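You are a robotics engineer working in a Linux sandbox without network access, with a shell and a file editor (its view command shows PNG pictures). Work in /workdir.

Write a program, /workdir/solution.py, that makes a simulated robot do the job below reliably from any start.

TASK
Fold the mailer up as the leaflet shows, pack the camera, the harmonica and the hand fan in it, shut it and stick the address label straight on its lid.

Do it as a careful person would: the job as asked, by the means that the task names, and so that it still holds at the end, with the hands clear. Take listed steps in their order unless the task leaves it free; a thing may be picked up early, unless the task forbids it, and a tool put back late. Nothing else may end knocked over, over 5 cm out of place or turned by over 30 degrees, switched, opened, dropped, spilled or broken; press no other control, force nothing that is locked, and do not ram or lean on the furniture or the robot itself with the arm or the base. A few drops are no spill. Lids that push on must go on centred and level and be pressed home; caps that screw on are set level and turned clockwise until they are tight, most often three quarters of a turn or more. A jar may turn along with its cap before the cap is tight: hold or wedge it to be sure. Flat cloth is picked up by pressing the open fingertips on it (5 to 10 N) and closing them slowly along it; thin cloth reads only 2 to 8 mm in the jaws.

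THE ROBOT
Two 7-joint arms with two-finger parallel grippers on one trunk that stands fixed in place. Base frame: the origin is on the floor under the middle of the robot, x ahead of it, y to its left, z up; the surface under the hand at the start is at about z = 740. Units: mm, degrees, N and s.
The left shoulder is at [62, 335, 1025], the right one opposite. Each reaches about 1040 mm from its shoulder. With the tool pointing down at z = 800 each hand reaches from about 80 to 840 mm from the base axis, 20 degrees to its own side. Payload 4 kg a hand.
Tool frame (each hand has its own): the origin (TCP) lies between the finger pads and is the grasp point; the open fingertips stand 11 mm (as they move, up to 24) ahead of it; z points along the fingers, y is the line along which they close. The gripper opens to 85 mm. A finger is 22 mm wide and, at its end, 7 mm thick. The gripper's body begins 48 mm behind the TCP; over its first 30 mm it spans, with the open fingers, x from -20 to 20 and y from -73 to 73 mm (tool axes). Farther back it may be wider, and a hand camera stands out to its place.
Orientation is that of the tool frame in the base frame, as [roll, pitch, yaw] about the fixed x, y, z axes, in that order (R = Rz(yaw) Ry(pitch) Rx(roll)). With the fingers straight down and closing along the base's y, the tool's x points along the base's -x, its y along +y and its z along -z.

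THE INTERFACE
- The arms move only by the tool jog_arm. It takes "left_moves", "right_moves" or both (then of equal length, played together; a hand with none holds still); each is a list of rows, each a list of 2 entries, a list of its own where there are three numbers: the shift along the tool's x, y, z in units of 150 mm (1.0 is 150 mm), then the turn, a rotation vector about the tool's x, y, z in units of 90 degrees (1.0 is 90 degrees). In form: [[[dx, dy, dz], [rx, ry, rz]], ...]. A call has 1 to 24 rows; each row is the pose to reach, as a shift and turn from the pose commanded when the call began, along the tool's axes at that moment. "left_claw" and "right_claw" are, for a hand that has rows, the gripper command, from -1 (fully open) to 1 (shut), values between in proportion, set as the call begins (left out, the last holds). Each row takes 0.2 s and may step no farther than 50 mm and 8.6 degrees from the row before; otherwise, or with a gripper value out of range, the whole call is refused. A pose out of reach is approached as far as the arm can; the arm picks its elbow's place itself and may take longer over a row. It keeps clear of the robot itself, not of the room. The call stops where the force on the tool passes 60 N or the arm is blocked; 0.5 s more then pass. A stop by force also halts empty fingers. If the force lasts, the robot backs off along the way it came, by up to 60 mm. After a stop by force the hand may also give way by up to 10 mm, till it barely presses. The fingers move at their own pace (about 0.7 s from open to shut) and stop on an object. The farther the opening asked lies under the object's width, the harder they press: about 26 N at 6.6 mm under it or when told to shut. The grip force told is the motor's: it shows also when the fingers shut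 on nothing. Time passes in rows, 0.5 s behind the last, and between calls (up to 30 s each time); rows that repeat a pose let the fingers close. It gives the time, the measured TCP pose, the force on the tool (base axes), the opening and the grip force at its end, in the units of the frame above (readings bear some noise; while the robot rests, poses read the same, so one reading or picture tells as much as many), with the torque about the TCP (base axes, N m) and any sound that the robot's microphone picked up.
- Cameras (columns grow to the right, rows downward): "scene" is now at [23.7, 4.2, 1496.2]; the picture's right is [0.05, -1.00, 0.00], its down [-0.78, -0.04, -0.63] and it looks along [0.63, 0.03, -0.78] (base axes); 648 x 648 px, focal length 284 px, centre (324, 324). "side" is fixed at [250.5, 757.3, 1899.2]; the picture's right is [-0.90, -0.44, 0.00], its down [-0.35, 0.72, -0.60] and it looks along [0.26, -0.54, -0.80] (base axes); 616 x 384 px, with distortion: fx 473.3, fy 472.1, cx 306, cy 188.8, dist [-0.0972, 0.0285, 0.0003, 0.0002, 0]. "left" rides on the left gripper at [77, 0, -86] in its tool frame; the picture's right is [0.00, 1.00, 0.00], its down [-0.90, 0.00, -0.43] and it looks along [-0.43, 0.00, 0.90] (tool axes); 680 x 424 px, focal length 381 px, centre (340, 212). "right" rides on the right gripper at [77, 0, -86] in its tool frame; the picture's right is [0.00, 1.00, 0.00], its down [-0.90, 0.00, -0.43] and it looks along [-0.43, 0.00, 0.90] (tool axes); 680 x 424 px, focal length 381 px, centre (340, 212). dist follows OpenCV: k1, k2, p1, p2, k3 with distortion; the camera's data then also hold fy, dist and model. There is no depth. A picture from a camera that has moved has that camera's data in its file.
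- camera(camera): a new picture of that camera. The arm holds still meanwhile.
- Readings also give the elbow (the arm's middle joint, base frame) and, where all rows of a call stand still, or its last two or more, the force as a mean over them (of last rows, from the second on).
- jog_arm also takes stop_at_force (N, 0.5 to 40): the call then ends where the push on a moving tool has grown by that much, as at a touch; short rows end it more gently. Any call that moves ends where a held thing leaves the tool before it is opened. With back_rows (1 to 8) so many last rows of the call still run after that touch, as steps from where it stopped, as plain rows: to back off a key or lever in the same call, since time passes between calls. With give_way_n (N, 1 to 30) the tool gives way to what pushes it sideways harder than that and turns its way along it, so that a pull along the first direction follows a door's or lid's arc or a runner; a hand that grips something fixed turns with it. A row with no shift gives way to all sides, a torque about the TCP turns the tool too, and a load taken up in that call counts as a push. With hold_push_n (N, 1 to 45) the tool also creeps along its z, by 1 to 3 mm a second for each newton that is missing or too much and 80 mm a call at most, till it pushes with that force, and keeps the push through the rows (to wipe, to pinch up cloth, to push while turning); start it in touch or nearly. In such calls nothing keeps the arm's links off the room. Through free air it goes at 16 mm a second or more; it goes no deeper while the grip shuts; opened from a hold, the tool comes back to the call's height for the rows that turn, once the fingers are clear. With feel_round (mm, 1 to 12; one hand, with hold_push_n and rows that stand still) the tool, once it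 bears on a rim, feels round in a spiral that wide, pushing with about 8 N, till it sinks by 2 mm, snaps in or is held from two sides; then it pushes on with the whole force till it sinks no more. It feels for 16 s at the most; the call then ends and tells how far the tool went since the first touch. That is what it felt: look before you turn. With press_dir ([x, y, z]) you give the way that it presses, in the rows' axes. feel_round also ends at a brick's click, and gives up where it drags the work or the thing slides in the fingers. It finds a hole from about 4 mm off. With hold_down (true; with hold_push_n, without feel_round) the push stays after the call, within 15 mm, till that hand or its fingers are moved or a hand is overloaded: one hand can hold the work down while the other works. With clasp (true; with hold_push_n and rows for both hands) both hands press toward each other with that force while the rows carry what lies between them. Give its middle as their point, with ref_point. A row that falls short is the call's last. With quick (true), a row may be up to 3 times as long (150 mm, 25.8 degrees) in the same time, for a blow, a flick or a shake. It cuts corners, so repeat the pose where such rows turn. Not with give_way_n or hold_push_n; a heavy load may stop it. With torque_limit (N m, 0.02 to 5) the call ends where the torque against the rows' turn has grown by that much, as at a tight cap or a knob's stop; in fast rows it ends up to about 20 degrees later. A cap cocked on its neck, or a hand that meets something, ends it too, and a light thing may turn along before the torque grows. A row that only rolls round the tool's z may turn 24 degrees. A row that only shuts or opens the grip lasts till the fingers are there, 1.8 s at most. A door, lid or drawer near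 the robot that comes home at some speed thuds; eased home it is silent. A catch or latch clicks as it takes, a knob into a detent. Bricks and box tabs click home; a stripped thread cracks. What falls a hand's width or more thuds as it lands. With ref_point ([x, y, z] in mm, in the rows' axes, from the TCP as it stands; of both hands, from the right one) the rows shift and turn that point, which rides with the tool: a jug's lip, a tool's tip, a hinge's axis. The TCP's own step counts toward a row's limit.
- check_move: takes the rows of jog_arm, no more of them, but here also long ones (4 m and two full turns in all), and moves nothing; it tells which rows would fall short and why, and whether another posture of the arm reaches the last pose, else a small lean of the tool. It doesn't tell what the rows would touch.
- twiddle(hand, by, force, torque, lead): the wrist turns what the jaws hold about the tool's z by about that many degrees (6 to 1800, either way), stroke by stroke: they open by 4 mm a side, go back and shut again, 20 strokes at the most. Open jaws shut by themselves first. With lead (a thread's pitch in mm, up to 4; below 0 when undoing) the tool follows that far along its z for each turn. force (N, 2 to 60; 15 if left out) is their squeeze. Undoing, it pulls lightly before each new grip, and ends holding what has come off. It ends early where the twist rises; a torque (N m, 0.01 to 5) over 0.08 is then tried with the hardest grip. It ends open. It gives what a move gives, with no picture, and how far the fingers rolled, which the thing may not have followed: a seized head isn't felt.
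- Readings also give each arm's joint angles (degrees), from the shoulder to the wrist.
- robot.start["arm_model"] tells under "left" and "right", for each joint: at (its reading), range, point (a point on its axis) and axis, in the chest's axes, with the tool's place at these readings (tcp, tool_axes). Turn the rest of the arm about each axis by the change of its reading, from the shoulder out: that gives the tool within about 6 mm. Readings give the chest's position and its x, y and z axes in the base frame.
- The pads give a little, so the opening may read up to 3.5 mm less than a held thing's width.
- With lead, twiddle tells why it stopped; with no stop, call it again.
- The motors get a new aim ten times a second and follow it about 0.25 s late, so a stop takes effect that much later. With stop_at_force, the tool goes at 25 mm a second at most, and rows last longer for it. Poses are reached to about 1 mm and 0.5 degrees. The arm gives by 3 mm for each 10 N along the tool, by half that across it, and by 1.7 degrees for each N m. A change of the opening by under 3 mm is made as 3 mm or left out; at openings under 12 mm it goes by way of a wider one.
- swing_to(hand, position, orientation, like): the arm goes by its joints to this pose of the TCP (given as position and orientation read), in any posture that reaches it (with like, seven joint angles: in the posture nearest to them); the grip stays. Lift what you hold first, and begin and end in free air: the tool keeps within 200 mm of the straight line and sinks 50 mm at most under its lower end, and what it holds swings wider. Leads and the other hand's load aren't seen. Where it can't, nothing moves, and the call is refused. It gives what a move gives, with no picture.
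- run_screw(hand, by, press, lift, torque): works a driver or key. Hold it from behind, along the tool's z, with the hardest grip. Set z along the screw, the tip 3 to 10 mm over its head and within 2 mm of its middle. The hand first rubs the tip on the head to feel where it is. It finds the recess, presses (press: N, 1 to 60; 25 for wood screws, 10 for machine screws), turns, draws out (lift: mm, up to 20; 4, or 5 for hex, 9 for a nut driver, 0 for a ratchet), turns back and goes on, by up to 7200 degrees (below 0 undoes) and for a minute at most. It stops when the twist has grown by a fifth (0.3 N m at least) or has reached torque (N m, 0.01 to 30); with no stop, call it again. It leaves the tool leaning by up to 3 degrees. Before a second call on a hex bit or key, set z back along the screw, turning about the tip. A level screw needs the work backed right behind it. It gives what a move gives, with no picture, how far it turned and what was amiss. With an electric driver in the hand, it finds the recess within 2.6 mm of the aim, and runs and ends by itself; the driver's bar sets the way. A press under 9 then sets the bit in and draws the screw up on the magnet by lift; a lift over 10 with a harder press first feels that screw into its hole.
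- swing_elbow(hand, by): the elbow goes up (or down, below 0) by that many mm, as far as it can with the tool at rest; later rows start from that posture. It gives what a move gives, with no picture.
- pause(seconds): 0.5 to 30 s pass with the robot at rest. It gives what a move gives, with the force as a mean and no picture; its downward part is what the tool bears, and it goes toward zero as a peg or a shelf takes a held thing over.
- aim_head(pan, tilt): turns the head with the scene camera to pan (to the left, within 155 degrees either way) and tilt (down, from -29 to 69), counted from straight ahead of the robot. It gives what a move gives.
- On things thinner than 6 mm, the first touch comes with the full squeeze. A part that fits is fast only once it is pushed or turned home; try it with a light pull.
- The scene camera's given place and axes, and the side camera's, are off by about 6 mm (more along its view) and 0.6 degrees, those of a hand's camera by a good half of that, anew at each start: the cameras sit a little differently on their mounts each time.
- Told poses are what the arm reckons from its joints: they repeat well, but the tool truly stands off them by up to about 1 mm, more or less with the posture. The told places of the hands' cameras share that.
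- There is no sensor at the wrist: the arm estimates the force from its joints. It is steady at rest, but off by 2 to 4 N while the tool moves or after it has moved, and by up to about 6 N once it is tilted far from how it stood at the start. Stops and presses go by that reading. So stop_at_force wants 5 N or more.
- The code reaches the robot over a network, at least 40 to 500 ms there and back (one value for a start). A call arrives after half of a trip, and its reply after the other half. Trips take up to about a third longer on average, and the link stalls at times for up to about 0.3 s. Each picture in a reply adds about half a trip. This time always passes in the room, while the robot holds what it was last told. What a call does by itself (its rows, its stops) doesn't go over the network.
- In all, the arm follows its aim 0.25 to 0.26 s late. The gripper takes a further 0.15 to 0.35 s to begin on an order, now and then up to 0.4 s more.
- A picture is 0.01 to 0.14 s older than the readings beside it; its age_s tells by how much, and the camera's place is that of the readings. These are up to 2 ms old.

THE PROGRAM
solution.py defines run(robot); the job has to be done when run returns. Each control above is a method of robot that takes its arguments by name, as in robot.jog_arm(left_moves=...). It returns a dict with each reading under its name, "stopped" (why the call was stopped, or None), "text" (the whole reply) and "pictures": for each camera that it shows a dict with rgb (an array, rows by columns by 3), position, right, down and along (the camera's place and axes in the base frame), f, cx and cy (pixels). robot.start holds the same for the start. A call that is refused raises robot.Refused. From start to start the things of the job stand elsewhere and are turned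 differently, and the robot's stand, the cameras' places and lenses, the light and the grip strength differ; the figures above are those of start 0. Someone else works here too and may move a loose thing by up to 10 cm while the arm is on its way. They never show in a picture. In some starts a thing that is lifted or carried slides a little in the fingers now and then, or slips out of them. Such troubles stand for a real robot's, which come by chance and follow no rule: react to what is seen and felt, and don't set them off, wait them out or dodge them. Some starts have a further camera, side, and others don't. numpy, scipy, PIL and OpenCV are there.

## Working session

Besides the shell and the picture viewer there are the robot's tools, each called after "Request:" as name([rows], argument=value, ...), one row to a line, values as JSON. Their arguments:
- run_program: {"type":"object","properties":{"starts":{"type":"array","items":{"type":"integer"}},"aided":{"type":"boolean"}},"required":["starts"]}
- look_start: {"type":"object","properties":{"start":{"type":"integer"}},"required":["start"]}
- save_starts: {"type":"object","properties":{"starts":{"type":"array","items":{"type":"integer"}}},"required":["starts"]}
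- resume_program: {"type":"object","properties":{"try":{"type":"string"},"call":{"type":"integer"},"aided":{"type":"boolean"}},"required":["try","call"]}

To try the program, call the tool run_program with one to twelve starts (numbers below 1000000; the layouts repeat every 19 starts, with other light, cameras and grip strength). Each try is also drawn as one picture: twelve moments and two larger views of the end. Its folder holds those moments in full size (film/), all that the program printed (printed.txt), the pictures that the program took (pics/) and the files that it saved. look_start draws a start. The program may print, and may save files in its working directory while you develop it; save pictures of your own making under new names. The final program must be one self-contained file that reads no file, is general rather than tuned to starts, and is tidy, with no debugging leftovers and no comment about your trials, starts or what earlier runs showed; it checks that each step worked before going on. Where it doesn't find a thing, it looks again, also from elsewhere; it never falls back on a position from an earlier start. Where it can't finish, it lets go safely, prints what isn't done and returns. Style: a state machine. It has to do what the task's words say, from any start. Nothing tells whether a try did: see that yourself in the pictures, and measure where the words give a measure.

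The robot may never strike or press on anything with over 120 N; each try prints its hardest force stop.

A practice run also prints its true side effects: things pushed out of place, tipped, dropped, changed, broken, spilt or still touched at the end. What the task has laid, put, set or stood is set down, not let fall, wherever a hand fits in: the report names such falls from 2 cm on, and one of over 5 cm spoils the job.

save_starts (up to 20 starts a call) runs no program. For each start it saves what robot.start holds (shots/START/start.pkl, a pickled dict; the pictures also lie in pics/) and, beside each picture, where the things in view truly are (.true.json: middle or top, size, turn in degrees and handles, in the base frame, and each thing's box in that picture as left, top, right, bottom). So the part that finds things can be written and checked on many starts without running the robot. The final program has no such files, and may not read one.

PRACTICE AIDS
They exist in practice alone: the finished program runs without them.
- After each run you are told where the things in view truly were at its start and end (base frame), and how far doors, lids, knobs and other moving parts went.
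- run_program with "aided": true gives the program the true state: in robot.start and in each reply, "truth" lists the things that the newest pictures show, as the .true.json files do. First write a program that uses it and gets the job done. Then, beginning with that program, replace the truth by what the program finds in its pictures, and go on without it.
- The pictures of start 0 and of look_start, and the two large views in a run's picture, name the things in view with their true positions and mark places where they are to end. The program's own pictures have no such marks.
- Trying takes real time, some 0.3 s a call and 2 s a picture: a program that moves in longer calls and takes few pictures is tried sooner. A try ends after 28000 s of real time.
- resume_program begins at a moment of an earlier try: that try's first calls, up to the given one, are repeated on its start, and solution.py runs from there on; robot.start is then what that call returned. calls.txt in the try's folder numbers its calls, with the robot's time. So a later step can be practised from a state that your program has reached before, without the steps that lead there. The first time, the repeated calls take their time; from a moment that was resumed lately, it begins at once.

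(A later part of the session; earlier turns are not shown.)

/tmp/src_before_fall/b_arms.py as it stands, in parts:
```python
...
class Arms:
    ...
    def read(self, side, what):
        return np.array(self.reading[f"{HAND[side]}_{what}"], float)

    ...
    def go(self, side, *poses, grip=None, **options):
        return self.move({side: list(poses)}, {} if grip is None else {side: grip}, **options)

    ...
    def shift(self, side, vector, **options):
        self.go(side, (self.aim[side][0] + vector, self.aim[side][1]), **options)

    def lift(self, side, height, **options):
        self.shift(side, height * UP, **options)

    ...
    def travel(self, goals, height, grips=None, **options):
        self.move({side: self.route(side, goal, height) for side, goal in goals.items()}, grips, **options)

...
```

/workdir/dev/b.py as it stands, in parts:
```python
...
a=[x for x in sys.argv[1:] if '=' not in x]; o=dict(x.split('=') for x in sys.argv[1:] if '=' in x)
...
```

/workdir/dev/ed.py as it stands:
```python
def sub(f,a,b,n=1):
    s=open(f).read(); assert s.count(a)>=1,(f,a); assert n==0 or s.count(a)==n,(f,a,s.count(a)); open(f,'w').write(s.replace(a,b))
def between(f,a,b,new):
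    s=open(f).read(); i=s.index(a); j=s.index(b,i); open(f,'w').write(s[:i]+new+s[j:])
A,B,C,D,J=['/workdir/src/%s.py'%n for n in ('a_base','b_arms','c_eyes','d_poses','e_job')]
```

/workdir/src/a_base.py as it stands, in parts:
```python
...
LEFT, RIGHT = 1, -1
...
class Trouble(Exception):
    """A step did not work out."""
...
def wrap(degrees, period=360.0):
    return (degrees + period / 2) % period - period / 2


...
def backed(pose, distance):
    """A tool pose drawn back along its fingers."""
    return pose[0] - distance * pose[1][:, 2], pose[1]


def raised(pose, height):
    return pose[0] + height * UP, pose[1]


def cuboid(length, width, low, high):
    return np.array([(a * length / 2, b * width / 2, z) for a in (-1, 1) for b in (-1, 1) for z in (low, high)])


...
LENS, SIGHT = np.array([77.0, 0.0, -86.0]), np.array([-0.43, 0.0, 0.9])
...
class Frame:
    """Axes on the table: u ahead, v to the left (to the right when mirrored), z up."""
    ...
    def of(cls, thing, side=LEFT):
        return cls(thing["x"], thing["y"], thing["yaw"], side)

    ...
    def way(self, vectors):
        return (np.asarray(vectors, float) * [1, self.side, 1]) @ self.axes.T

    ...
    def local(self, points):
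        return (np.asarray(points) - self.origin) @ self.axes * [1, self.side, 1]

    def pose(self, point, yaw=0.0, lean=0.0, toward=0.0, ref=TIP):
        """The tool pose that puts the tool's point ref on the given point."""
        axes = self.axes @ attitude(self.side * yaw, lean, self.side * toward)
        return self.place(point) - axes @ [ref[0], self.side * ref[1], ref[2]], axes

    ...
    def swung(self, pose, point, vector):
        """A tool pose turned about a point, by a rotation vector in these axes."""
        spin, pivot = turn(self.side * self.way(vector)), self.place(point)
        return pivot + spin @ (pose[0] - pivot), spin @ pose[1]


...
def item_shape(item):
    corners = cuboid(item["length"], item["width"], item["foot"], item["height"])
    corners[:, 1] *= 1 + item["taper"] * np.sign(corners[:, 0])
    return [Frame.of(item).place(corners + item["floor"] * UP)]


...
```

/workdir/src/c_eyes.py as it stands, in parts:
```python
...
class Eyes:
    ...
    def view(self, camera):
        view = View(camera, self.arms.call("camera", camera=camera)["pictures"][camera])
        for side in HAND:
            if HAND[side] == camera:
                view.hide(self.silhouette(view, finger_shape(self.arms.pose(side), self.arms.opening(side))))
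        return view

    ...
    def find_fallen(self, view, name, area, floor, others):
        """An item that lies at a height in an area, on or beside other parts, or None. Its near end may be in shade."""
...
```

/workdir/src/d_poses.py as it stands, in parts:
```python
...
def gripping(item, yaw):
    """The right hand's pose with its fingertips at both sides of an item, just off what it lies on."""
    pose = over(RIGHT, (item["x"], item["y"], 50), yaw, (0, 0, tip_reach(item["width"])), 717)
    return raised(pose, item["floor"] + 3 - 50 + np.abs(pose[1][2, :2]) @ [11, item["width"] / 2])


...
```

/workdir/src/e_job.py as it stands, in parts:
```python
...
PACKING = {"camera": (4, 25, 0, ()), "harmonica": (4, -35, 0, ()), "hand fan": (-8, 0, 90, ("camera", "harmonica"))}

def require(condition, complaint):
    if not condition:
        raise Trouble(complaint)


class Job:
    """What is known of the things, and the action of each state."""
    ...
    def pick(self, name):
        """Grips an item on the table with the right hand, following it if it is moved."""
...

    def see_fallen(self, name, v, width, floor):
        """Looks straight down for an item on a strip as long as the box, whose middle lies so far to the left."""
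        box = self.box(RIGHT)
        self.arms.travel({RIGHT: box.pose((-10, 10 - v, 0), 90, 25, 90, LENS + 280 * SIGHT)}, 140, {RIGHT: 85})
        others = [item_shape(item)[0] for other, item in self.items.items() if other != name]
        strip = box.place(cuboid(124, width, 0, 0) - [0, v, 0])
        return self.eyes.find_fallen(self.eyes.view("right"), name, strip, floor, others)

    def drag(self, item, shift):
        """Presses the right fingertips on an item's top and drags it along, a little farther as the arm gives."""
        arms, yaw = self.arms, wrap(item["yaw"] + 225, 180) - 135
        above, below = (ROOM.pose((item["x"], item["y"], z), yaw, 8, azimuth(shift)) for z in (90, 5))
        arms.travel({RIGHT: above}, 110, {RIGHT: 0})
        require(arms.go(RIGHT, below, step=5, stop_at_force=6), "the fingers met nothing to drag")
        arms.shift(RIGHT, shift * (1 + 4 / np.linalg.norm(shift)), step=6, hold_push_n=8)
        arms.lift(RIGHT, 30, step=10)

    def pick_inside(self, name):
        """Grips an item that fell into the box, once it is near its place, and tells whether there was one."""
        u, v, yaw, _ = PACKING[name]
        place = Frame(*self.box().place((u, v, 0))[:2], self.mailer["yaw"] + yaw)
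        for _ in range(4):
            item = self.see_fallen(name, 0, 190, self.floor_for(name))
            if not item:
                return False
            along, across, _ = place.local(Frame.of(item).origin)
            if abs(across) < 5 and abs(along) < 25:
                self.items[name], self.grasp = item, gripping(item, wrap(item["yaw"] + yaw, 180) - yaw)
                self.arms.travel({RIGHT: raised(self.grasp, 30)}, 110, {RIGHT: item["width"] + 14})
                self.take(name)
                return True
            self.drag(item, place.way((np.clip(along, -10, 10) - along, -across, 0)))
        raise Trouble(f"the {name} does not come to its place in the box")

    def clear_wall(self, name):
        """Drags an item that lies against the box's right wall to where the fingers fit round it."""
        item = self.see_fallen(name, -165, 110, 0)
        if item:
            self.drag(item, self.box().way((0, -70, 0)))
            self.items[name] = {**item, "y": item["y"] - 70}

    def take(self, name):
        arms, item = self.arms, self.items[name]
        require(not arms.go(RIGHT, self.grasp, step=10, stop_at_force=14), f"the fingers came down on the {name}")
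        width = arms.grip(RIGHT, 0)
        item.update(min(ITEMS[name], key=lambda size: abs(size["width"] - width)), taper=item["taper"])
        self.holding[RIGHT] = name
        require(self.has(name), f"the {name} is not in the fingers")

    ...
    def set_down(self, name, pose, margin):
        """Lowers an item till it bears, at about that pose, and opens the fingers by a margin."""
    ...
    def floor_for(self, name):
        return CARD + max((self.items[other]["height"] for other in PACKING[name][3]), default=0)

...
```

```bash
cd /workdir; grep -av '^  #' $(ls -d runs/* | tail -1)/out.txt
```

```text
pack the camera #247 t492
  trouble camera -150 #271 injected | era[-12, -132, 10] y0 t0
    drag [  -9. -133.] -3 by [ -1. -70.]
      -> era[-15, -180, 10] y2 t0
  OK camera -150 #303 era[4, 25, 13] y0 t0
  trouble camera -50 #346 injected | era[-7, -60, 13] y1 t0
    drag [ -6. -58.] 3 by [ 1. 83.]
      -> era[-4, 25, 13] y3 t0
  OK camera -50 #371 era[2, 26, 13] y0 t0
  trouble camera 20 #414 injected | era[-5, 37, 13] y2 t0
    drag [-4. 37.] 3 by [ -0. -12.]
      -> era[-7, 35, 13] y2 t0
    drag [-7. 34.] 3 by [ 1. -9.]
      -> era[-8, 31, 13] y3 t0
  OK camera 20 #448 era[4, 24, 13] y0 t0
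pack the harmonica #450 t826
  trouble harmonica -125 #474 injected | era[4, 24, 13] y0 t0 ica[-11, -120, 9] y0 t0
    drag [ -15. -121.] 0 by [ -1. -70.]
      -> era[4, 24, 13] y0 t0 ica[-11, -189, 9] y1 t0
  OK harmonica -125 #504 era[4, 24, 13] y0 t0 ica[4, -37, 12] y0 t0
  trouble harmonica -70 #547 injected | era[4, 22, 13] y0 t0 ica[-8, -72, 12] y0 t0
    drag [-11. -68.] 3 by [ 5. 33.]
      -> era[4, 22, 13] y0 t0 ica[-3, -45, 12] y0 t0
    drag [ -8. -42.] 0 by [2. 7.]
      -> era[4, 22, 13] y0 t0 ica[-1, -37, 12] y0 t0
  trouble harmonica -70 #582 the fingers came down on the harmonica | era[4, 23, 13] y0 t0 ica[-1, -37, 12] y0 t0
  OK harmonica -70 #599 era[4, 21, 13] y0 t0 ica[7, -35, 12] y0 t0
  TROUBLE #605 the fingers came down on the harmonica
pack the harmonica #617 t1106
  trouble harmonica -125 #652 the harmonica was not found | era[3, 20, 13] y0 t0 ica[7, -32, 12] y0 t0
    drag [  0. -30.] 0 by [-0. -5.]
      -> era[3, 20, 13] y0 t0 ica[8, -35, 12] y1 t0
  trouble harmonica -125 #678 the fingers came down on the harmonica | era[3, 17, 13] y0 t0 ica[7, -30, 12] y3 t0
    drag [  1. -27.] 3 by [-0. -8.]
      -> era[3, 17, 13] y0 t0 ica[6, -41, 12] y6 t0
  trouble harmonica -125 #704 the fingers came down on the harmonica | era[3, 16, 13] y0 t0 ica[6, -36, 12] y3 t0
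  trouble harmonica -125 #722 the fingers came down on the harmonica | era[3, 16, 13] y0 t0 ica[6, -33, 12] y1 t0
  trouble harmonica -125 #740 the fingers came down on the harmonica | era[2, 17, 13] y0 t0 ica[6, -31, 12] y1 t0
```

```bash
cd /workdir; for r in "568 572" "586 590" "603 605" "666 668" "692 694" "710 712"; do python3 dev/lg.py 108 $r harmonica,camera | grep -v ' L(' | cut -c1-150; echo; done
```

```text
569 jog R(-4 -36 33) w41.9 f(3 -0 -1) M(-0 -0 1 -1) camera(4 22 13 -180) harmonica(-1 -37 12 0) 
570 jog R(-4 -35 14) w41.9 f(1 -1 0) M(-0 -0 1 -1) camera(4 23 13 179) harmonica(-1 -37 12 0) stopped in row 3 (right hand): the force on the tool cha
572 jog R(-4 -36 83) w41.9 f(2 -0 -2) M(-0 -0 1 -1) camera(4 23 13 179) harmonica(-1 -37 12 0) 

587 jog R(-4 -34 38) w41.6 f(2 1 -0) M(-0 -0 1 -0) camera(4 23 13 180) harmonica(-1 -37 12 1) 
588 jog R(-4 -32 13) w41.9 f(1 -1 4) M(-0 -0 1 -0) camera(4 23 13 -179) harmonica(-1 -37 12 1) 
589 jog R(-4 -31 13) w28.1 f(-0 1 11) M(-0 -0 1 -0) camera(4 19 20 -179) harmonica(-1 -31 12 1) 
590 jog R(-3 -34 57) w28.1 f(2 -0 -2) M(-0 -0 1 -0) camera(4 21 13 -179) harmonica(0 -34 57 1) 

604 jog R(1 -31 37) w41.9 f(1 -1 -1) M(-0 -0 1 -1) camera(4 21 13 -180) harmonica(7 -35 12 -1) 
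605 jog R(1 -30 19) w41.9 f(3 -1 2) M(-0 -0 1 -1) camera(3 20 13 -180) harmonica(7 -32 12 0) stopped in row 3 (right hand): the force on the tool chan

666 jog R(2 -26 18) w43.2 f(1 -2 3) M(-0 -0 1 -0) camera(3 17 13 -179) harmonica(7 -30 12 4) stopped in row 3 (right hand): the force on the tool chan
668 jog R(1 -28 88) w42.2 f(2 -1 -2) M(-0 -0 1 -0) camera(3 17 13 -179) harmonica(7 -30 12 4) 

692 jog R(1 -31 19) w42.9 f(1 -1 3) M(-0 -0 1 -1) camera(3 16 13 -180) harmonica(6 -36 12 3) stopped in row 3 (right hand): the force on the tool chan
694 jog R(2 -32 89) w42.2 f(3 1 -2) M(-0 -0 1 -1) camera(3 16 13 -180) harmonica(6 -36 12 3) 

710 jog R(-1 -28 19) w42.9 f(0 -1 0) M(0 -0 1 -1) camera(3 16 13 -180) harmonica(6 -33 12 1) stopped in row 3 (right hand): the force on the tool chan
712 jog R(-1 -29 88) w42.2 f(2 -1 -3) M(0 -0 1 -1) camera(3 16 13 -180) harmonica(6 -33 12 1) 
```

```bash
cd /workdir; python3 - <<'E'
exec(open('dev/ed.py').read())
between(J,'    def see_fallen(self','    def drag(self','''    def see_fallen(self, name, v):
        """Looks straight down for an item, from so far to the left: into the box, or at the strip beside its right wall."""
        box = self.box(RIGHT)
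        middle, width, floor = (0, 190, self.floor_for(name)) if abs(v) < 95 else (-v, 110, 0)
        self.arms.travel({RIGHT: box.pose((-10, -v, 0), 90, 25, 90, LENS + 280 * SIGHT)}, 140, {RIGHT: 85})
        others = [item_shape(item)[0] for other, item in self.items.items() if other != name]
        strip = box.place(cuboid(124, width, 0, 0) + [0, middle, 0])
        return self.eyes.find_fallen(self.eyes.view("right"), name, strip, floor, others)

''')
between(J,'    def pick_inside(self','    def take(self','''    def pick_inside(self, name):
        """Grips an item that fell into the box, once the fingers fit round it, and tells whether there was one."""
        box, (u, v, yaw, _) = self.box(), PACKING[name]
        v = REGRIP[name]
        place = Frame(*box.place((u, v, 0))[:2], box.yaw + yaw)
        for _ in range(5):
            item = self.see_fallen(name, v)
            if not item:
                return False
            along, across, _ = place.local(Frame.of(item).origin)
            if abs(across) < 5 and abs(along) < 25:
                upright = raised(gripping(item, wrap(item["yaw"] + yaw, 180) - yaw), abs(v) / 20)
                self.items[name], self.grasp = item, box.swung(upright, (u, v, item["floor"] + 8), (v / 6, 0, 0))
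                self.arms.travel({RIGHT: backed(self.grasp, 30)}, 110, {RIGHT: item["width"] + 14})
                self.take(name)
                return True
            self.drag(item, place.way((np.clip(along, -10, 10) - along, -across, 0)))
        raise Trouble(f"the {name} does not come to its place in the box")

    def clear_wall(self, name):
        """Drags an item that lies against the box's right wall to where the fingers fit round it."""
        item = self.see_fallen(name, -165)
        if item:
            self.drag(item, self.box().way((0, -70, 0)))
            self.items[name] = {**item, "y": item["y"] - 70}

''')
sub(J,'''

def require(condition''','''
REGRIP = {"camera": 10, "harmonica": -46, "hand fan": 0}


def require(condition''')
E
cp dev/drops.py dev/x.py; cat >> dev/x.py <<'E'
DROPS={'camera':[0],'harmonica':[-70],'hand fan':[0]}
_pi=Job.pick_inside
def _p(self,name):
    r=_pi(self,name); a=self.arms
    if r:
        p=a.aim[RIGHT]; w=self.box().way
        if name=='camera':
            a.lift(RIGHT,100); q=a.aim[RIGHT]; a.shift(RIGHT,w((-15,-260,0))); a.go(RIGHT,q,raised(p,10))
        if name=='hand fan':
            a.lift(RIGHT,130); a.go(RIGHT,raised(p,10))
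        if name=='harmonica':
            a.lift(RIGHT,100); a.shift(RIGHT,w((-5,-200,0)))
            it={**self.items[name],'floor':0,'yaw':0}; it['x'],it['y']=a.aim[RIGHT][0][:2]; self.items[name]=it
            self.set_down(name,gripping(it,0),30); a.lift(RIGHT,100); self.pick(name); a.lift(RIGHT,100); a.go(RIGHT,raised(p,100),raised(p,40))
    return r
Job.pick_inside=_p
E
python3 dev/b.py 100_start47,100_start49,100_start53,100_start55 "pack the camera" x=x stop="fold the right wing" >/dev/null
```

```text
(no output)
```

Request:
resume_program(try="100_start53", call=247, aided=true)

```text
start 53: the program ran to its end; ended at 763 s after 165 calls; force stops 0; side effects: left camera was dropped, not set down; left fan was dropped, not set down; camera was let fall 10 cm into its place; hand fan was let fall 5 cm into its place; picture: runs/109_start53/film.png
truly, at the start (base frame, mm): mailer middle [511.0, -111.0, 741.0], turned -75.0 degrees; camera middle [534.0, -526.0, 750.0], turned 28.0 degrees; mailer inside top [515.0, -110.0, 743.0], turned -75.0 degrees; harmonica middle [771.0, -255.0, 749.0], turned -160.0 degrees; hand fan middle [818.0, -376.0, 748.0], turned -127.0 degrees; address label middle [555.0, 316.0, 815.0], turned -71.0 degrees; mailer left front ear middle [384.0, -11.0, 741.0], turned to -0.0 degrees (shut 90.0, open 0.0); mailer left wall top middle [466.0, 60.0, 741.0], turned to 0.0 degrees (shut 90.0, open 0.0); mailer left inner wall middle [457.0, 96.0, 741.0], turned to 0.0 degrees (shut 90.0, open 0.0); mailer left outer wall middle [476.0, 23.0, 741.0], turned to 0.0 degrees (shut 90.0, open 0.0); mailer right inner wall middle [565.0, -317.0, 741.0], turned to 0.0 degrees (shut 90.0, open 0.0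); mailer right front ear middle [449.0, -260.0, 741.0], turned to -0.0 degrees (shut 90.0, open 0.0); mailer right wall top middle [555.0, -281.0, 741.0], turned to 0.0 degrees (shut 90.0, open 0.0); mailer right outer wall middle [546.0, -244.0, 741.0], turned to 0.0 degrees (shut 90.0, open 0.0); mailer front wall middle [416.0, -135.0, 741.0], turned to 0.0 degrees (shut 90.0, open 0.0); mailer left back ear middle [572.0, 39.0, 741.0], turned to 0.0 degrees (shut 90.0, open 0.0)
truly, at the end (base frame, mm): mailer middle [461.0, 9.0, 741.0], turned -90.0 degrees; camera middle [466.0, 35.0, 753.0], turned 179.0 degrees; mailer inside top [465.0, 9.0, 743.0], turned -90.0 degrees; harmonica middle [466.0, -25.0, 752.0], turned 0.0 degrees; hand fan middle [452.0, 6.0, 771.0], turned -90.0 degrees; address label middle [555.0, 316.0, 815.0], turned -71.0 degrees; mailer right lid wing middle [540.0, -109.0, 872.0], turned to 5.0 degrees (shut 90.0, open 0.0); mailer left lid wing middle [543.0, 127.0, 872.0], turned to 0.8 degrees (shut 90.0, open 0.0); mailer left wall top middle [462.0, 109.0, 811.0], turned to 89.8 degrees (shut 90.0, open 0.0); mailer right wall top middle [461.0, -91.0, 810.0], turned to 90.5 degrees (shut 90.0, open 0.0); mailer tuck flap middle [566.0, 9.0, 961.0], turned to -0.2 degrees (shut 90.0, open 0.0); mailer left outer wall middle [462.0, 113.0, 776.0], turned to 89.6 degrees (shut 90.0, open 0.0); mailer right outer wall middle [461.0, -94.0, 776.0], turned to 89.6 degrees (shut 90.0, open 0.0); mailer left inner wall middle [462.0, 106.0, 777.0], turned to 89.6 degrees (shut 90.0, open 0.0); mailer right inner wall middle [461.0, -87.0, 776.0], turned to 88.9 degrees (shut 90.0, open 0.0); mailer lid middle [542.0, 9.0, 871.0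], turned to -13.5 degrees (shut 90.0, open 0.0)
truly, parts that move: mailer left front ear turns from 90 (shut) to 0 (open) degrees: -0 at the start, -0 to 89.6 on the way, 89.6 at the end; mailer left wall top turns from 90 (shut) to 0 (open) degrees: 0 at the start, 0 to 89.8 on the way, 89.8 at the end; mailer left inner wall turns from 90 (shut) to 0 (open) degrees: 0 at the start, 0 to 89.6 on the way, 89.6 at the end; mailer left outer wall turns from 90 (shut) to 0 (open) degrees: 0 at the start, 0 to 89.6 on the way, 89.6 at the end; mailer right inner wall turns from 90 (shut) to 0 (open) degrees: 0 at the start, 0 to 88.9 on the way, 88.9 at the end; mailer right front ear turns from 90 (shut) to 0 (open) degrees: -0 at the start, -0 to 89.6 on the way, 89.6 at the end; mailer right wall top turns from 90 (shut) to 0 (open) degrees: 0 at the start, 0 to 90.5 on the way, 90.5 at the end; mailer right outer wall turns from 90 (shut) to 0 (open) degrees: 0 at the start, 0 to 89.6 on the way, 89.6 at the end
  OK hand fan 0 #410 era[4, 26, 13] y0 t0 ica[5, -34, 12] y0 t0 fan[-9, -3, 31] y-89 t1
fold the right wing #412 t761
FAILS []
```

```bash
cd /workdir; grep -av '^  #' $(ls -d runs/* | tail -1)/out.txt
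```

```text
pack the camera #247 t492
  trouble camera 0 #271 injected | era[-7, 10, 13] y2 t0
  OK camera 0 #291 era[5, 26, 13] y0 t0
pack the harmonica #293 t569
  trouble harmonica -70 #317 injected | era[5, 25, 13] y0 t0 ica[-10, -67, 12] y0 t0
    drag [-12. -64.] 3 by [ 6. 18.]
      -> era[5, 25, 13] y0 t0 ica[-1, -47, 12] y0 t0
  OK harmonica -70 #356 era[5, 25, 13] y0 t0 ica[4, -35, 12] y0 t0
pack the hand fan #358 t675
  trouble hand fan 0 #382 injected | era[5, 26, 13] y0 t0 ica[4, -34, 12] y0 t0 fan[-20, -14, 31] y89 t1
    drag [-22. -12.] -90 by [14.  1.]
      -> era[5, 26, 13] y0 t0 ica[5, -34, 13] y0 t0 fan[-5, -11, 31] y-89 t1
  OK hand fan 0 #410 era[4, 26, 13] y0 t0 ica[5, -34, 12] y0 t0 fan[-9, -3, 31] y-89 t1
fold the right wing #412 t761
```

```bash
cd /workdir; wc -l src/*.py; cat src/a_base.py src/b_arms.py
```

```text
  245 src/a_base.py
  145 src/b_arms.py
  296 src/c_eyes.py
  219 src/d_poses.py
  794 src/e_job.py
 1699 total
"""Folds a mailer, packs three things in it, shuts it and labels it. Units are mm, degrees, N and s."""
import math
import re
from collections import Counter
from contextlib import suppress

import cv2
import numpy as np
from scipy.spatial.transform import Rotation

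TABLE = 740.0
LEFT, RIGHT = 1, -1
HAND = {LEFT: "left", RIGHT: "right"}
DOWN = np.diag([-1.0, 1.0, -1.0])
UP = np.array([0.0, 0.0, 1.0])
UPPER_ARM, WRIST_TO_TCP = 420.0, 309.5


class Trouble(Exception):
    """A step did not work out."""


class OutOfReach(Trouble):
    """An arm stayed short of its pose."""


# ---------------------------------------------------------------------------------------------------- geometry

def sin(degrees):
    return math.sin(math.radians(degrees))


def cos(degrees):
    return math.cos(math.radians(degrees))


def azimuth(vector):
    return math.degrees(math.atan2(vector[1], vector[0]))


def wrap(degrees, period=360.0):
    return (degrees + period / 2) % period - period / 2


def turn(vector):
    """Rotation matrix of a rotation vector."""
    return cv2.Rodrigues(np.radians(np.array(vector, float)))[0]


def spin_between(axes, other):
    return Rotation.from_matrix(axes.T @ other).as_rotvec(degrees=True)


def attitude(yaw, lean=0.0, toward=0.0):
    """Fingers down and turned by yaw, then the wrist leant toward an azimuth."""
    return turn([-lean * sin(toward), lean * cos(toward), 0]) @ turn([0, 0, yaw]) @ DOWN


def split_attitude(axes, side):
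    """Yaw, within the range of that arm's wrist, and the lean as a rotation vector."""
    back = -axes[:, 2]
    across = math.hypot(back[0], back[1])
    tilt = np.array([-back[1], back[0], 0]) * math.degrees(math.atan2(across, back[2])) / max(across, 1e-9)
    yaw = azimuth((turn(-tilt) @ axes @ DOWN)[:, 0])
    return side * ((side * yaw + 45) % 360 - 45), tilt


def tip_reach(opening):
    """How far the fingertips stand ahead of the TCP."""
    return math.sqrt(57.5 ** 2 - (opening / 2 - 5.7) ** 2) - 33


def backed(pose, distance):
    """A tool pose drawn back along its fingers."""
    return pose[0] - distance * pose[1][:, 2], pose[1]


def raised(pose, height):
    return pose[0] + height * UP, pose[1]


def cuboid(length, width, low, high):
    return np.array([(a * length / 2, b * width / 2, z) for a in (-1, 1) for b in (-1, 1) for z in (low, high)])


TIP = (0.0, 0.0, tip_reach(0))
# Where a hand's camera sits and the way it looks, in the tool's frame.
LENS, SIGHT = np.array([77.0, 0.0, -86.0]), np.array([-0.43, 0.0, 0.9])


def apart(thing, other, period=360):
    """How far two places lie apart, with a degree counting as a millimetre."""
    return math.hypot(thing["x"] - other["x"], thing["y"] - other["y"], wrap(thing["yaw"] - other["yaw"], period))


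class Frame:
    """Axes on the table: u ahead, v to the left (to the right when mirrored), z up."""

    def __init__(self, x, y, yaw, side=LEFT):
        self.origin = np.array([x, y, TABLE])
        self.yaw = yaw
        self.side = side
        self.axes = turn([0, 0, yaw])

    @classmethod
    def of(cls, thing, side=LEFT):
        return cls(thing["x"], thing["y"], thing["yaw"], side)

    def mirrored(self, side):
        return Frame(self.origin[0], self.origin[1], self.yaw, side)

    def way(self, vectors):
        return (np.asarray(vectors, float) * [1, self.side, 1]) @ self.axes.T

    def place(self, points):
        return self.origin + self.way(points)

    def local(self, points):
        return (np.asarray(points) - self.origin) @ self.axes * [1, self.side, 1]

    def pose(self, point, yaw=0.0, lean=0.0, toward=0.0, ref=TIP):
        """The tool pose that puts the tool's point ref on the given point."""
        axes = self.axes @ attitude(self.side * yaw, lean, self.side * toward)
        return self.place(point) - axes @ [ref[0], self.side * ref[1], ref[2]], axes

    def pinch(self, tip, to_wrist, to_camera):
        """The tool pose with the shut fingertips at a point, given the ways to the wrist and to the camera."""
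        z, x = -self.way(to_wrist), self.way(to_camera)
        return self.place(tip) - TIP[2] * z, np.column_stack([x, np.cross(z, x), z])

    def touch(self, spot, yaw, lean=0.0, toward=0.0, gap=0.0):
        """The tool pose in which the shut fingertips touch a face, given as a point and its normal."""
        point, normal = spot
        across = np.abs(normal @ attitude(yaw, lean, toward))[:2] @ [11.0, 7.3]
        return self.pose(point + normal * (across + gap), yaw, lean, toward)

    def swung(self, pose, point, vector):
        """A tool pose turned about a point, by a rotation vector in these axes."""
        spin, pivot = turn(self.side * self.way(vector)), self.place(point)
        return pivot + spin @ (pose[0] - pivot), spin @ pose[1]


ROOM = Frame(0, 0, 0)


def carried(pose, place, goal):
    """A tool pose that goes along as a thing moves from one place to another."""
    place, goal = Frame.of(place), Frame.of(goal)
    return goal.place(place.local(pose[0])), goal.axes @ place.axes.T @ pose[1]


# ---------------------------------------------------------------------------------------------------- the things
# The mailer's frame lies in the middle of its base, with u toward the lid. Paired panels are given for the left side.

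CARD = 3.0
# Each panel's parent, the sheet axis (0 is u, 1 is v) that crosses its crease, and the crease's place on that axis.
CREASES = {
    "front": ("base", 0, -64.0), "back": ("base", 0, 64.0), "lid": ("back", 0, 133.0), "flap": ("lid", 0, 257.3),
    "front_ear": ("front", 1, 100.0), "back_ear": ("back", 1, 100.0), "wing": ("lid", 1, 92.4),
    "outer": ("base", 1, 103.2), "top": ("outer", 1, 172.3), "inner": ("top", 1, 179.2),
}
OUTLINES = {
    "base": [(-64, 103.2), (64, 103.2)],
    "front": [(-132, 100), (-64, 100)],
    "back": [(64, 100), (133, 100)],
    "lid": [(133, 92.4), (257.3, 92.4)],
    "flap": [(257.3, 87.5), (300, 87.5), (310, 84.8), (317.3, 77.5), (320, 67.5)],
    "front_ear": [(-67, 100), (-131, 100), (-128.5, 136), (-115, 160.3), (-67, 160.3)],
    "back_ear": [(67, 100), (131, 100), (128.5, 136), (115, 160.3), (67, 160.3)],
    "wing": [(135, 92.4), (137, 101), (142, 113), (149, 122.5), (160, 133.5), (188.5, 152.4), (230, 152.4), (251, 92.4)],
    "outer": [(-66, 103.2), (66, 103.2), (66, 172.3), (-66, 172.3)],
    "top": [(-60, 172.3), (60, 172.3), (60, 179.2), (-60, 179.2)],
    "inner": [(-60, 179.2), (60, 179.2), (60, 246), (-60, 246)],
}
PAIRED = [panel for panel, crease in CREASES.items() if crease[1] == 1]
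# A crease's angle is kept under its panel's name, or under (name, side) where the panel is paired.
FOLDS = [panel for panel in CREASES if panel not in PAIRED] + [(panel, side) for panel in PAIRED for side in HAND]

# The ways that each item can lie. It stands out against the table from its foot up (the camera's sides mirror the
# table), and its taper is the share by which it widens from its middle to its end.
ITEMS = {
    "camera": [{"length": 90, "width": 53, "foot": 14, "height": 15, "taper": 0.0}],
    "harmonica": [{"length": 100, "width": 28, "foot": 0, "height": 19, "taper": 0.0},
                  {"length": 100, "width": 19, "foot": 0, "height": 28, "taper": 0.0}],
    "hand fan": [{"length": 160, "width": 20, "foot": 0, "height": 17, "taper": 0.33},
                 {"length": 160, "width": 20, "foot": 0, "height": 17, "taper": -0.33}],
}
LABEL = (90, 100)
FEEDER_TOP = 75.0
LID_TOP = 72.0


def folded(panel, points, angles):
    """Where points of the flat sheet get to when the creases are bent by these angles."""
    points = np.array(points, float)
    while panel != "base":
        parent, axis, place = CREASES[panel]
        bend = angles.get(panel, 0.0) * np.sign(place)
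        pivot = np.eye(3)[axis] * place + UP * CARD / 2
        points = (points - pivot) @ turn([bend, 0, 0] if axis else [0, -bend, 0]).T + pivot
        panel = parent
    return points


def outside(panel, u, v, **angles):
    """A point on a panel's outer face, and the normal there."""
    point, behind = folded(panel, [(u, v, 0.0), (u, v, 1.0)], angles)
    return point, point - behind


def mailer_shape(mailer):
    """The corners of each panel, in the base frame."""
    parts = []
    for panel, outline in OUTLINES.items():
        across = (1,) if panel in PAIRED else (1, -1)
        corners = [(u, sign * v, z) for u, v in outline for sign in across for z in (0, CARD)]
        for side in HAND if panel in PAIRED else [LEFT]:
            angles = {name: mailer[(name, side) if name in PAIRED else name] for name in CREASES}
            parts.append(Frame.of(mailer, side).place(folded(panel, corners, angles)))
    return parts


def block_shape(length, width, low, high):
    return lambda thing: [Frame.of(thing).place(cuboid(length, width, low, high))]


def item_shape(item):
    corners = cuboid(item["length"], item["width"], item["foot"], item["height"])
    corners[:, 1] *= 1 + item["taper"] * np.sign(corners[:, 0])
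    return [Frame.of(item).place(corners + item["floor"] * UP)]


def label_shape(label):
    """The label on the lid; of one that is still held, the far part that lies flat."""
    return [Frame.of(label).place(cuboid(label["flat"], LABEL[1], LID_TOP, LID_TOP) + [(LABEL[0] - label["flat"]) / 2, 0, 0])]


def finger_shape(hand, opening):
    """Roughly, the two fingers of a tool pose."""
    tip, inner = tip_reach(opening), opening / 2
    slices = ((tip + 3, 14, inner - 2, inner + 11), (tip - 36, 16, inner - 4, inner + 26), (-50, 23, 0, 78))
    return [hand[0] + np.array([(a * x, b * y, z) for z, x, *ys in pair for y in ys for a in (-1, 1)]) @ hand[1].T
            for b in (-1, 1) for pair in (slices[:2], slices[1:])]


# ---------------------------------------------------------------------------------------------------- moving

EASY_JOINTS = [-60.0, 40.0, -85.0, 88.0, 30.0, 85.0, 135.0]


def aside(side, lean=0):
    """Where a hand is clear of the table and of the head's view; the more it leans, the farther ahead."""
    return ROOM.mirrored(side).pose((440 + 5.5 * lean, 470, 300 + lean), 25, lean, 180)


class Arms:
    """Moves the two hands, named by their side, through poses (position, axes) in the base frame."""

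    def __init__(self, robot):
        self.robot = robot
        self.reading = robot.start
        self.aim = {side: self.pose(side) for side in HAND}
        self.clicks = 0

    def read(self, side, what):
        return np.array(self.reading[f"{HAND[side]}_{what}"], float)

    def pose(self, side):
        axes = Rotation.from_euler("xyz", self.read(side, "orientation"), degrees=True).as_matrix()
        return self.read(side, "position"), axes

    def force(self, side):
        return self.read(side, "contact_force")

    def opening(self, side):
        return float(self.read(side, "grip_width"))

    def call(self, control, **arguments):
        try:
            reply = getattr(self.robot, control)(**arguments)
        except self.robot.Refused as refusal:
            self.aim = {side: self.pose(side) for side in HAND}
            raise Trouble(f"{control} was refused: {refusal}") from refusal
        self.reading = {**self.reading, **reply}
        self.clicks += " ".join(re.findall(r"heard:.*", reply["text"])).count("click")
        return reply

    def steps(self, side, way, step, swing):
        poses = []
        start, axes = self.aim[side]
        for goal, goal_axes in way:
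            spin = spin_between(axes, goal_axes)
            count = max(1, math.ceil(max(np.linalg.norm(goal - start) / step, np.linalg.norm(spin) / swing) - 1e-6))
            poses += [(start + (goal - start) * i / count, axes @ turn(spin * i / count)) for i in range(1, count + 1)]
            start, axes = goal, goal_axes
        return poses

    def rows(self, side, poses):
        start, axes = self.aim[side]
        return [[((p - start) @ axes / 150).tolist(), (spin_between(axes, r) / 90).tolist()] for p, r in poses]

    def move(self, ways, grips=None, step=45.0, swing=8.4, carrying=False, **options):
        """Plays each hand's poses, together, and tells whether a touch that was asked for ended them early."""
        grips = dict(grips or {})
        ways = {side: ways.get(side) or [self.aim[side]] for side in {*ways, *grips}}
        setbacks = 0
        while ways:
            if setbacks > 3:
                raise OutOfReach("a hand could not reach its pose")
            paths = {side: self.steps(side, way, step, swing) for side, way in ways.items()}
            length = min(24, max(map(len, paths.values())))
            order = {HAND[side] + "_moves": self.rows(side, (path + path[-1:] * length)[:length])
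                     for side, path in paths.items()}
            order.update({HAND[side] + "_claw": max(-1.0, 1 - width / 42.5) for side, width in grips.items()})
            grips = {}
            stopped = self.call("jog_arm", **order, **options)["stopped"]
            if stopped:
                ways = {side: [aim] for side, aim in self.aim.items()}
                self.aim = {side: self.pose(side) for side in HAND}
                if "left the tool" in stopped and not carrying:
                    row = int(re.search(r"row (\d+)", stopped + " row 1").group(1))
                    ways.update({side: path[row - 1:] or path[-1:] for side, path in paths.items()})
                    setbacks += 1
                    continue
                if "stop_at_force" in options and "left the tool" not in stopped:
                    return True
                raise Trouble(stopped)
            self.aim.update({side: path[:length][-1] for side, path in paths.items()})
            short = [side for side in paths if self.fell_short(side)]
            self.aim.update({side: self.pose(side) for side in short})
            setbacks += bool(short)
            ways = {side: path[length:] or path[-1:] for side, path in paths.items() if path[length:] or side in short}
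        return False

    def fell_short(self, side):
        (position, axes), (aim, aim_axes) = self.pose(side), self.aim[side]
        load = np.linalg.norm(self.force(side))
        twist = np.linalg.norm(spin_between(axes, aim_axes))
        return np.linalg.norm(position - aim) > 5 + 0.8 * load or twist > 3 + 0.15 * load

    def go(self, side, *poses, grip=None, **options):
        return self.move({side: list(poses)}, {} if grip is None else {side: grip}, **options)

    def grip(self, side, width):
        self.go(side, grip=width)
        return self.opening(side)

    def back_off(self, side, distance, **options):
        self.go(side, backed(self.aim[side], distance), **options)

    def shift(self, side, vector, **options):
        self.go(side, (self.aim[side][0] + vector, self.aim[side][1]), **options)

    def lift(self, side, height, **options):
        self.shift(side, height * UP, **options)

    def route(self, side, goal, height):
        """Up to a height over the table, across while turning, and down to the goal."""
        start, axes = self.aim[side]
        a, b = (np.array([p[0], p[1], max(p[2], TABLE + height)]) for p in (start, goal[0]))
        (yaw_a, tilt_a), (yaw_b, tilt_b) = split_attitude(axes, side), split_attitude(goal[1], side)
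        spin = math.hypot(yaw_b - yaw_a, np.linalg.norm(tilt_b - tilt_a))
        count = max(1, math.ceil(max(np.linalg.norm(b - a) / 44, spin / 8)))
        way = [(a + (b - a) * k, turn(tilt_a + (tilt_b - tilt_a) * k) @ attitude(yaw_a + (yaw_b - yaw_a) * k))
               for k in np.linspace(0, 1, count + 1)]
        return way + [goal]

    def travel(self, goals, height, grips=None, **options):
        self.move({side: self.route(side, goal, height) for side, goal in goals.items()}, grips, **options)

    def unwind(self, side):
        """Takes a hand aside and swings its arm, where it can, into the posture that leaves the wrist the most room."""
        with suppress(OutOfReach):
            self.travel({side: aside(side)}, 300)
        for position, axes in (aside(side, lean) for lean in (0, 30, 55)):
            angles = Rotation.from_matrix(axes).as_euler("xyz", degrees=True).tolist()
            with suppress(Trouble):
                self.call("swing_to", hand=HAND[side], position=position.tolist(), orientation=angles, like=EASY_JOINTS)
                break
        self.aim[side] = self.pose(side)
        self.travel({side: aside(side)}, 300)

    def wound_up(self, side):
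        """Whether an arm whose hand points down and ahead has its shoulder or wrist turned the long way round."""
        return min(self.read(side, "joint angles")[[1, 5, 6]]) < 0

    def wait(self, seconds):
        self.call("pause", seconds=seconds)
```

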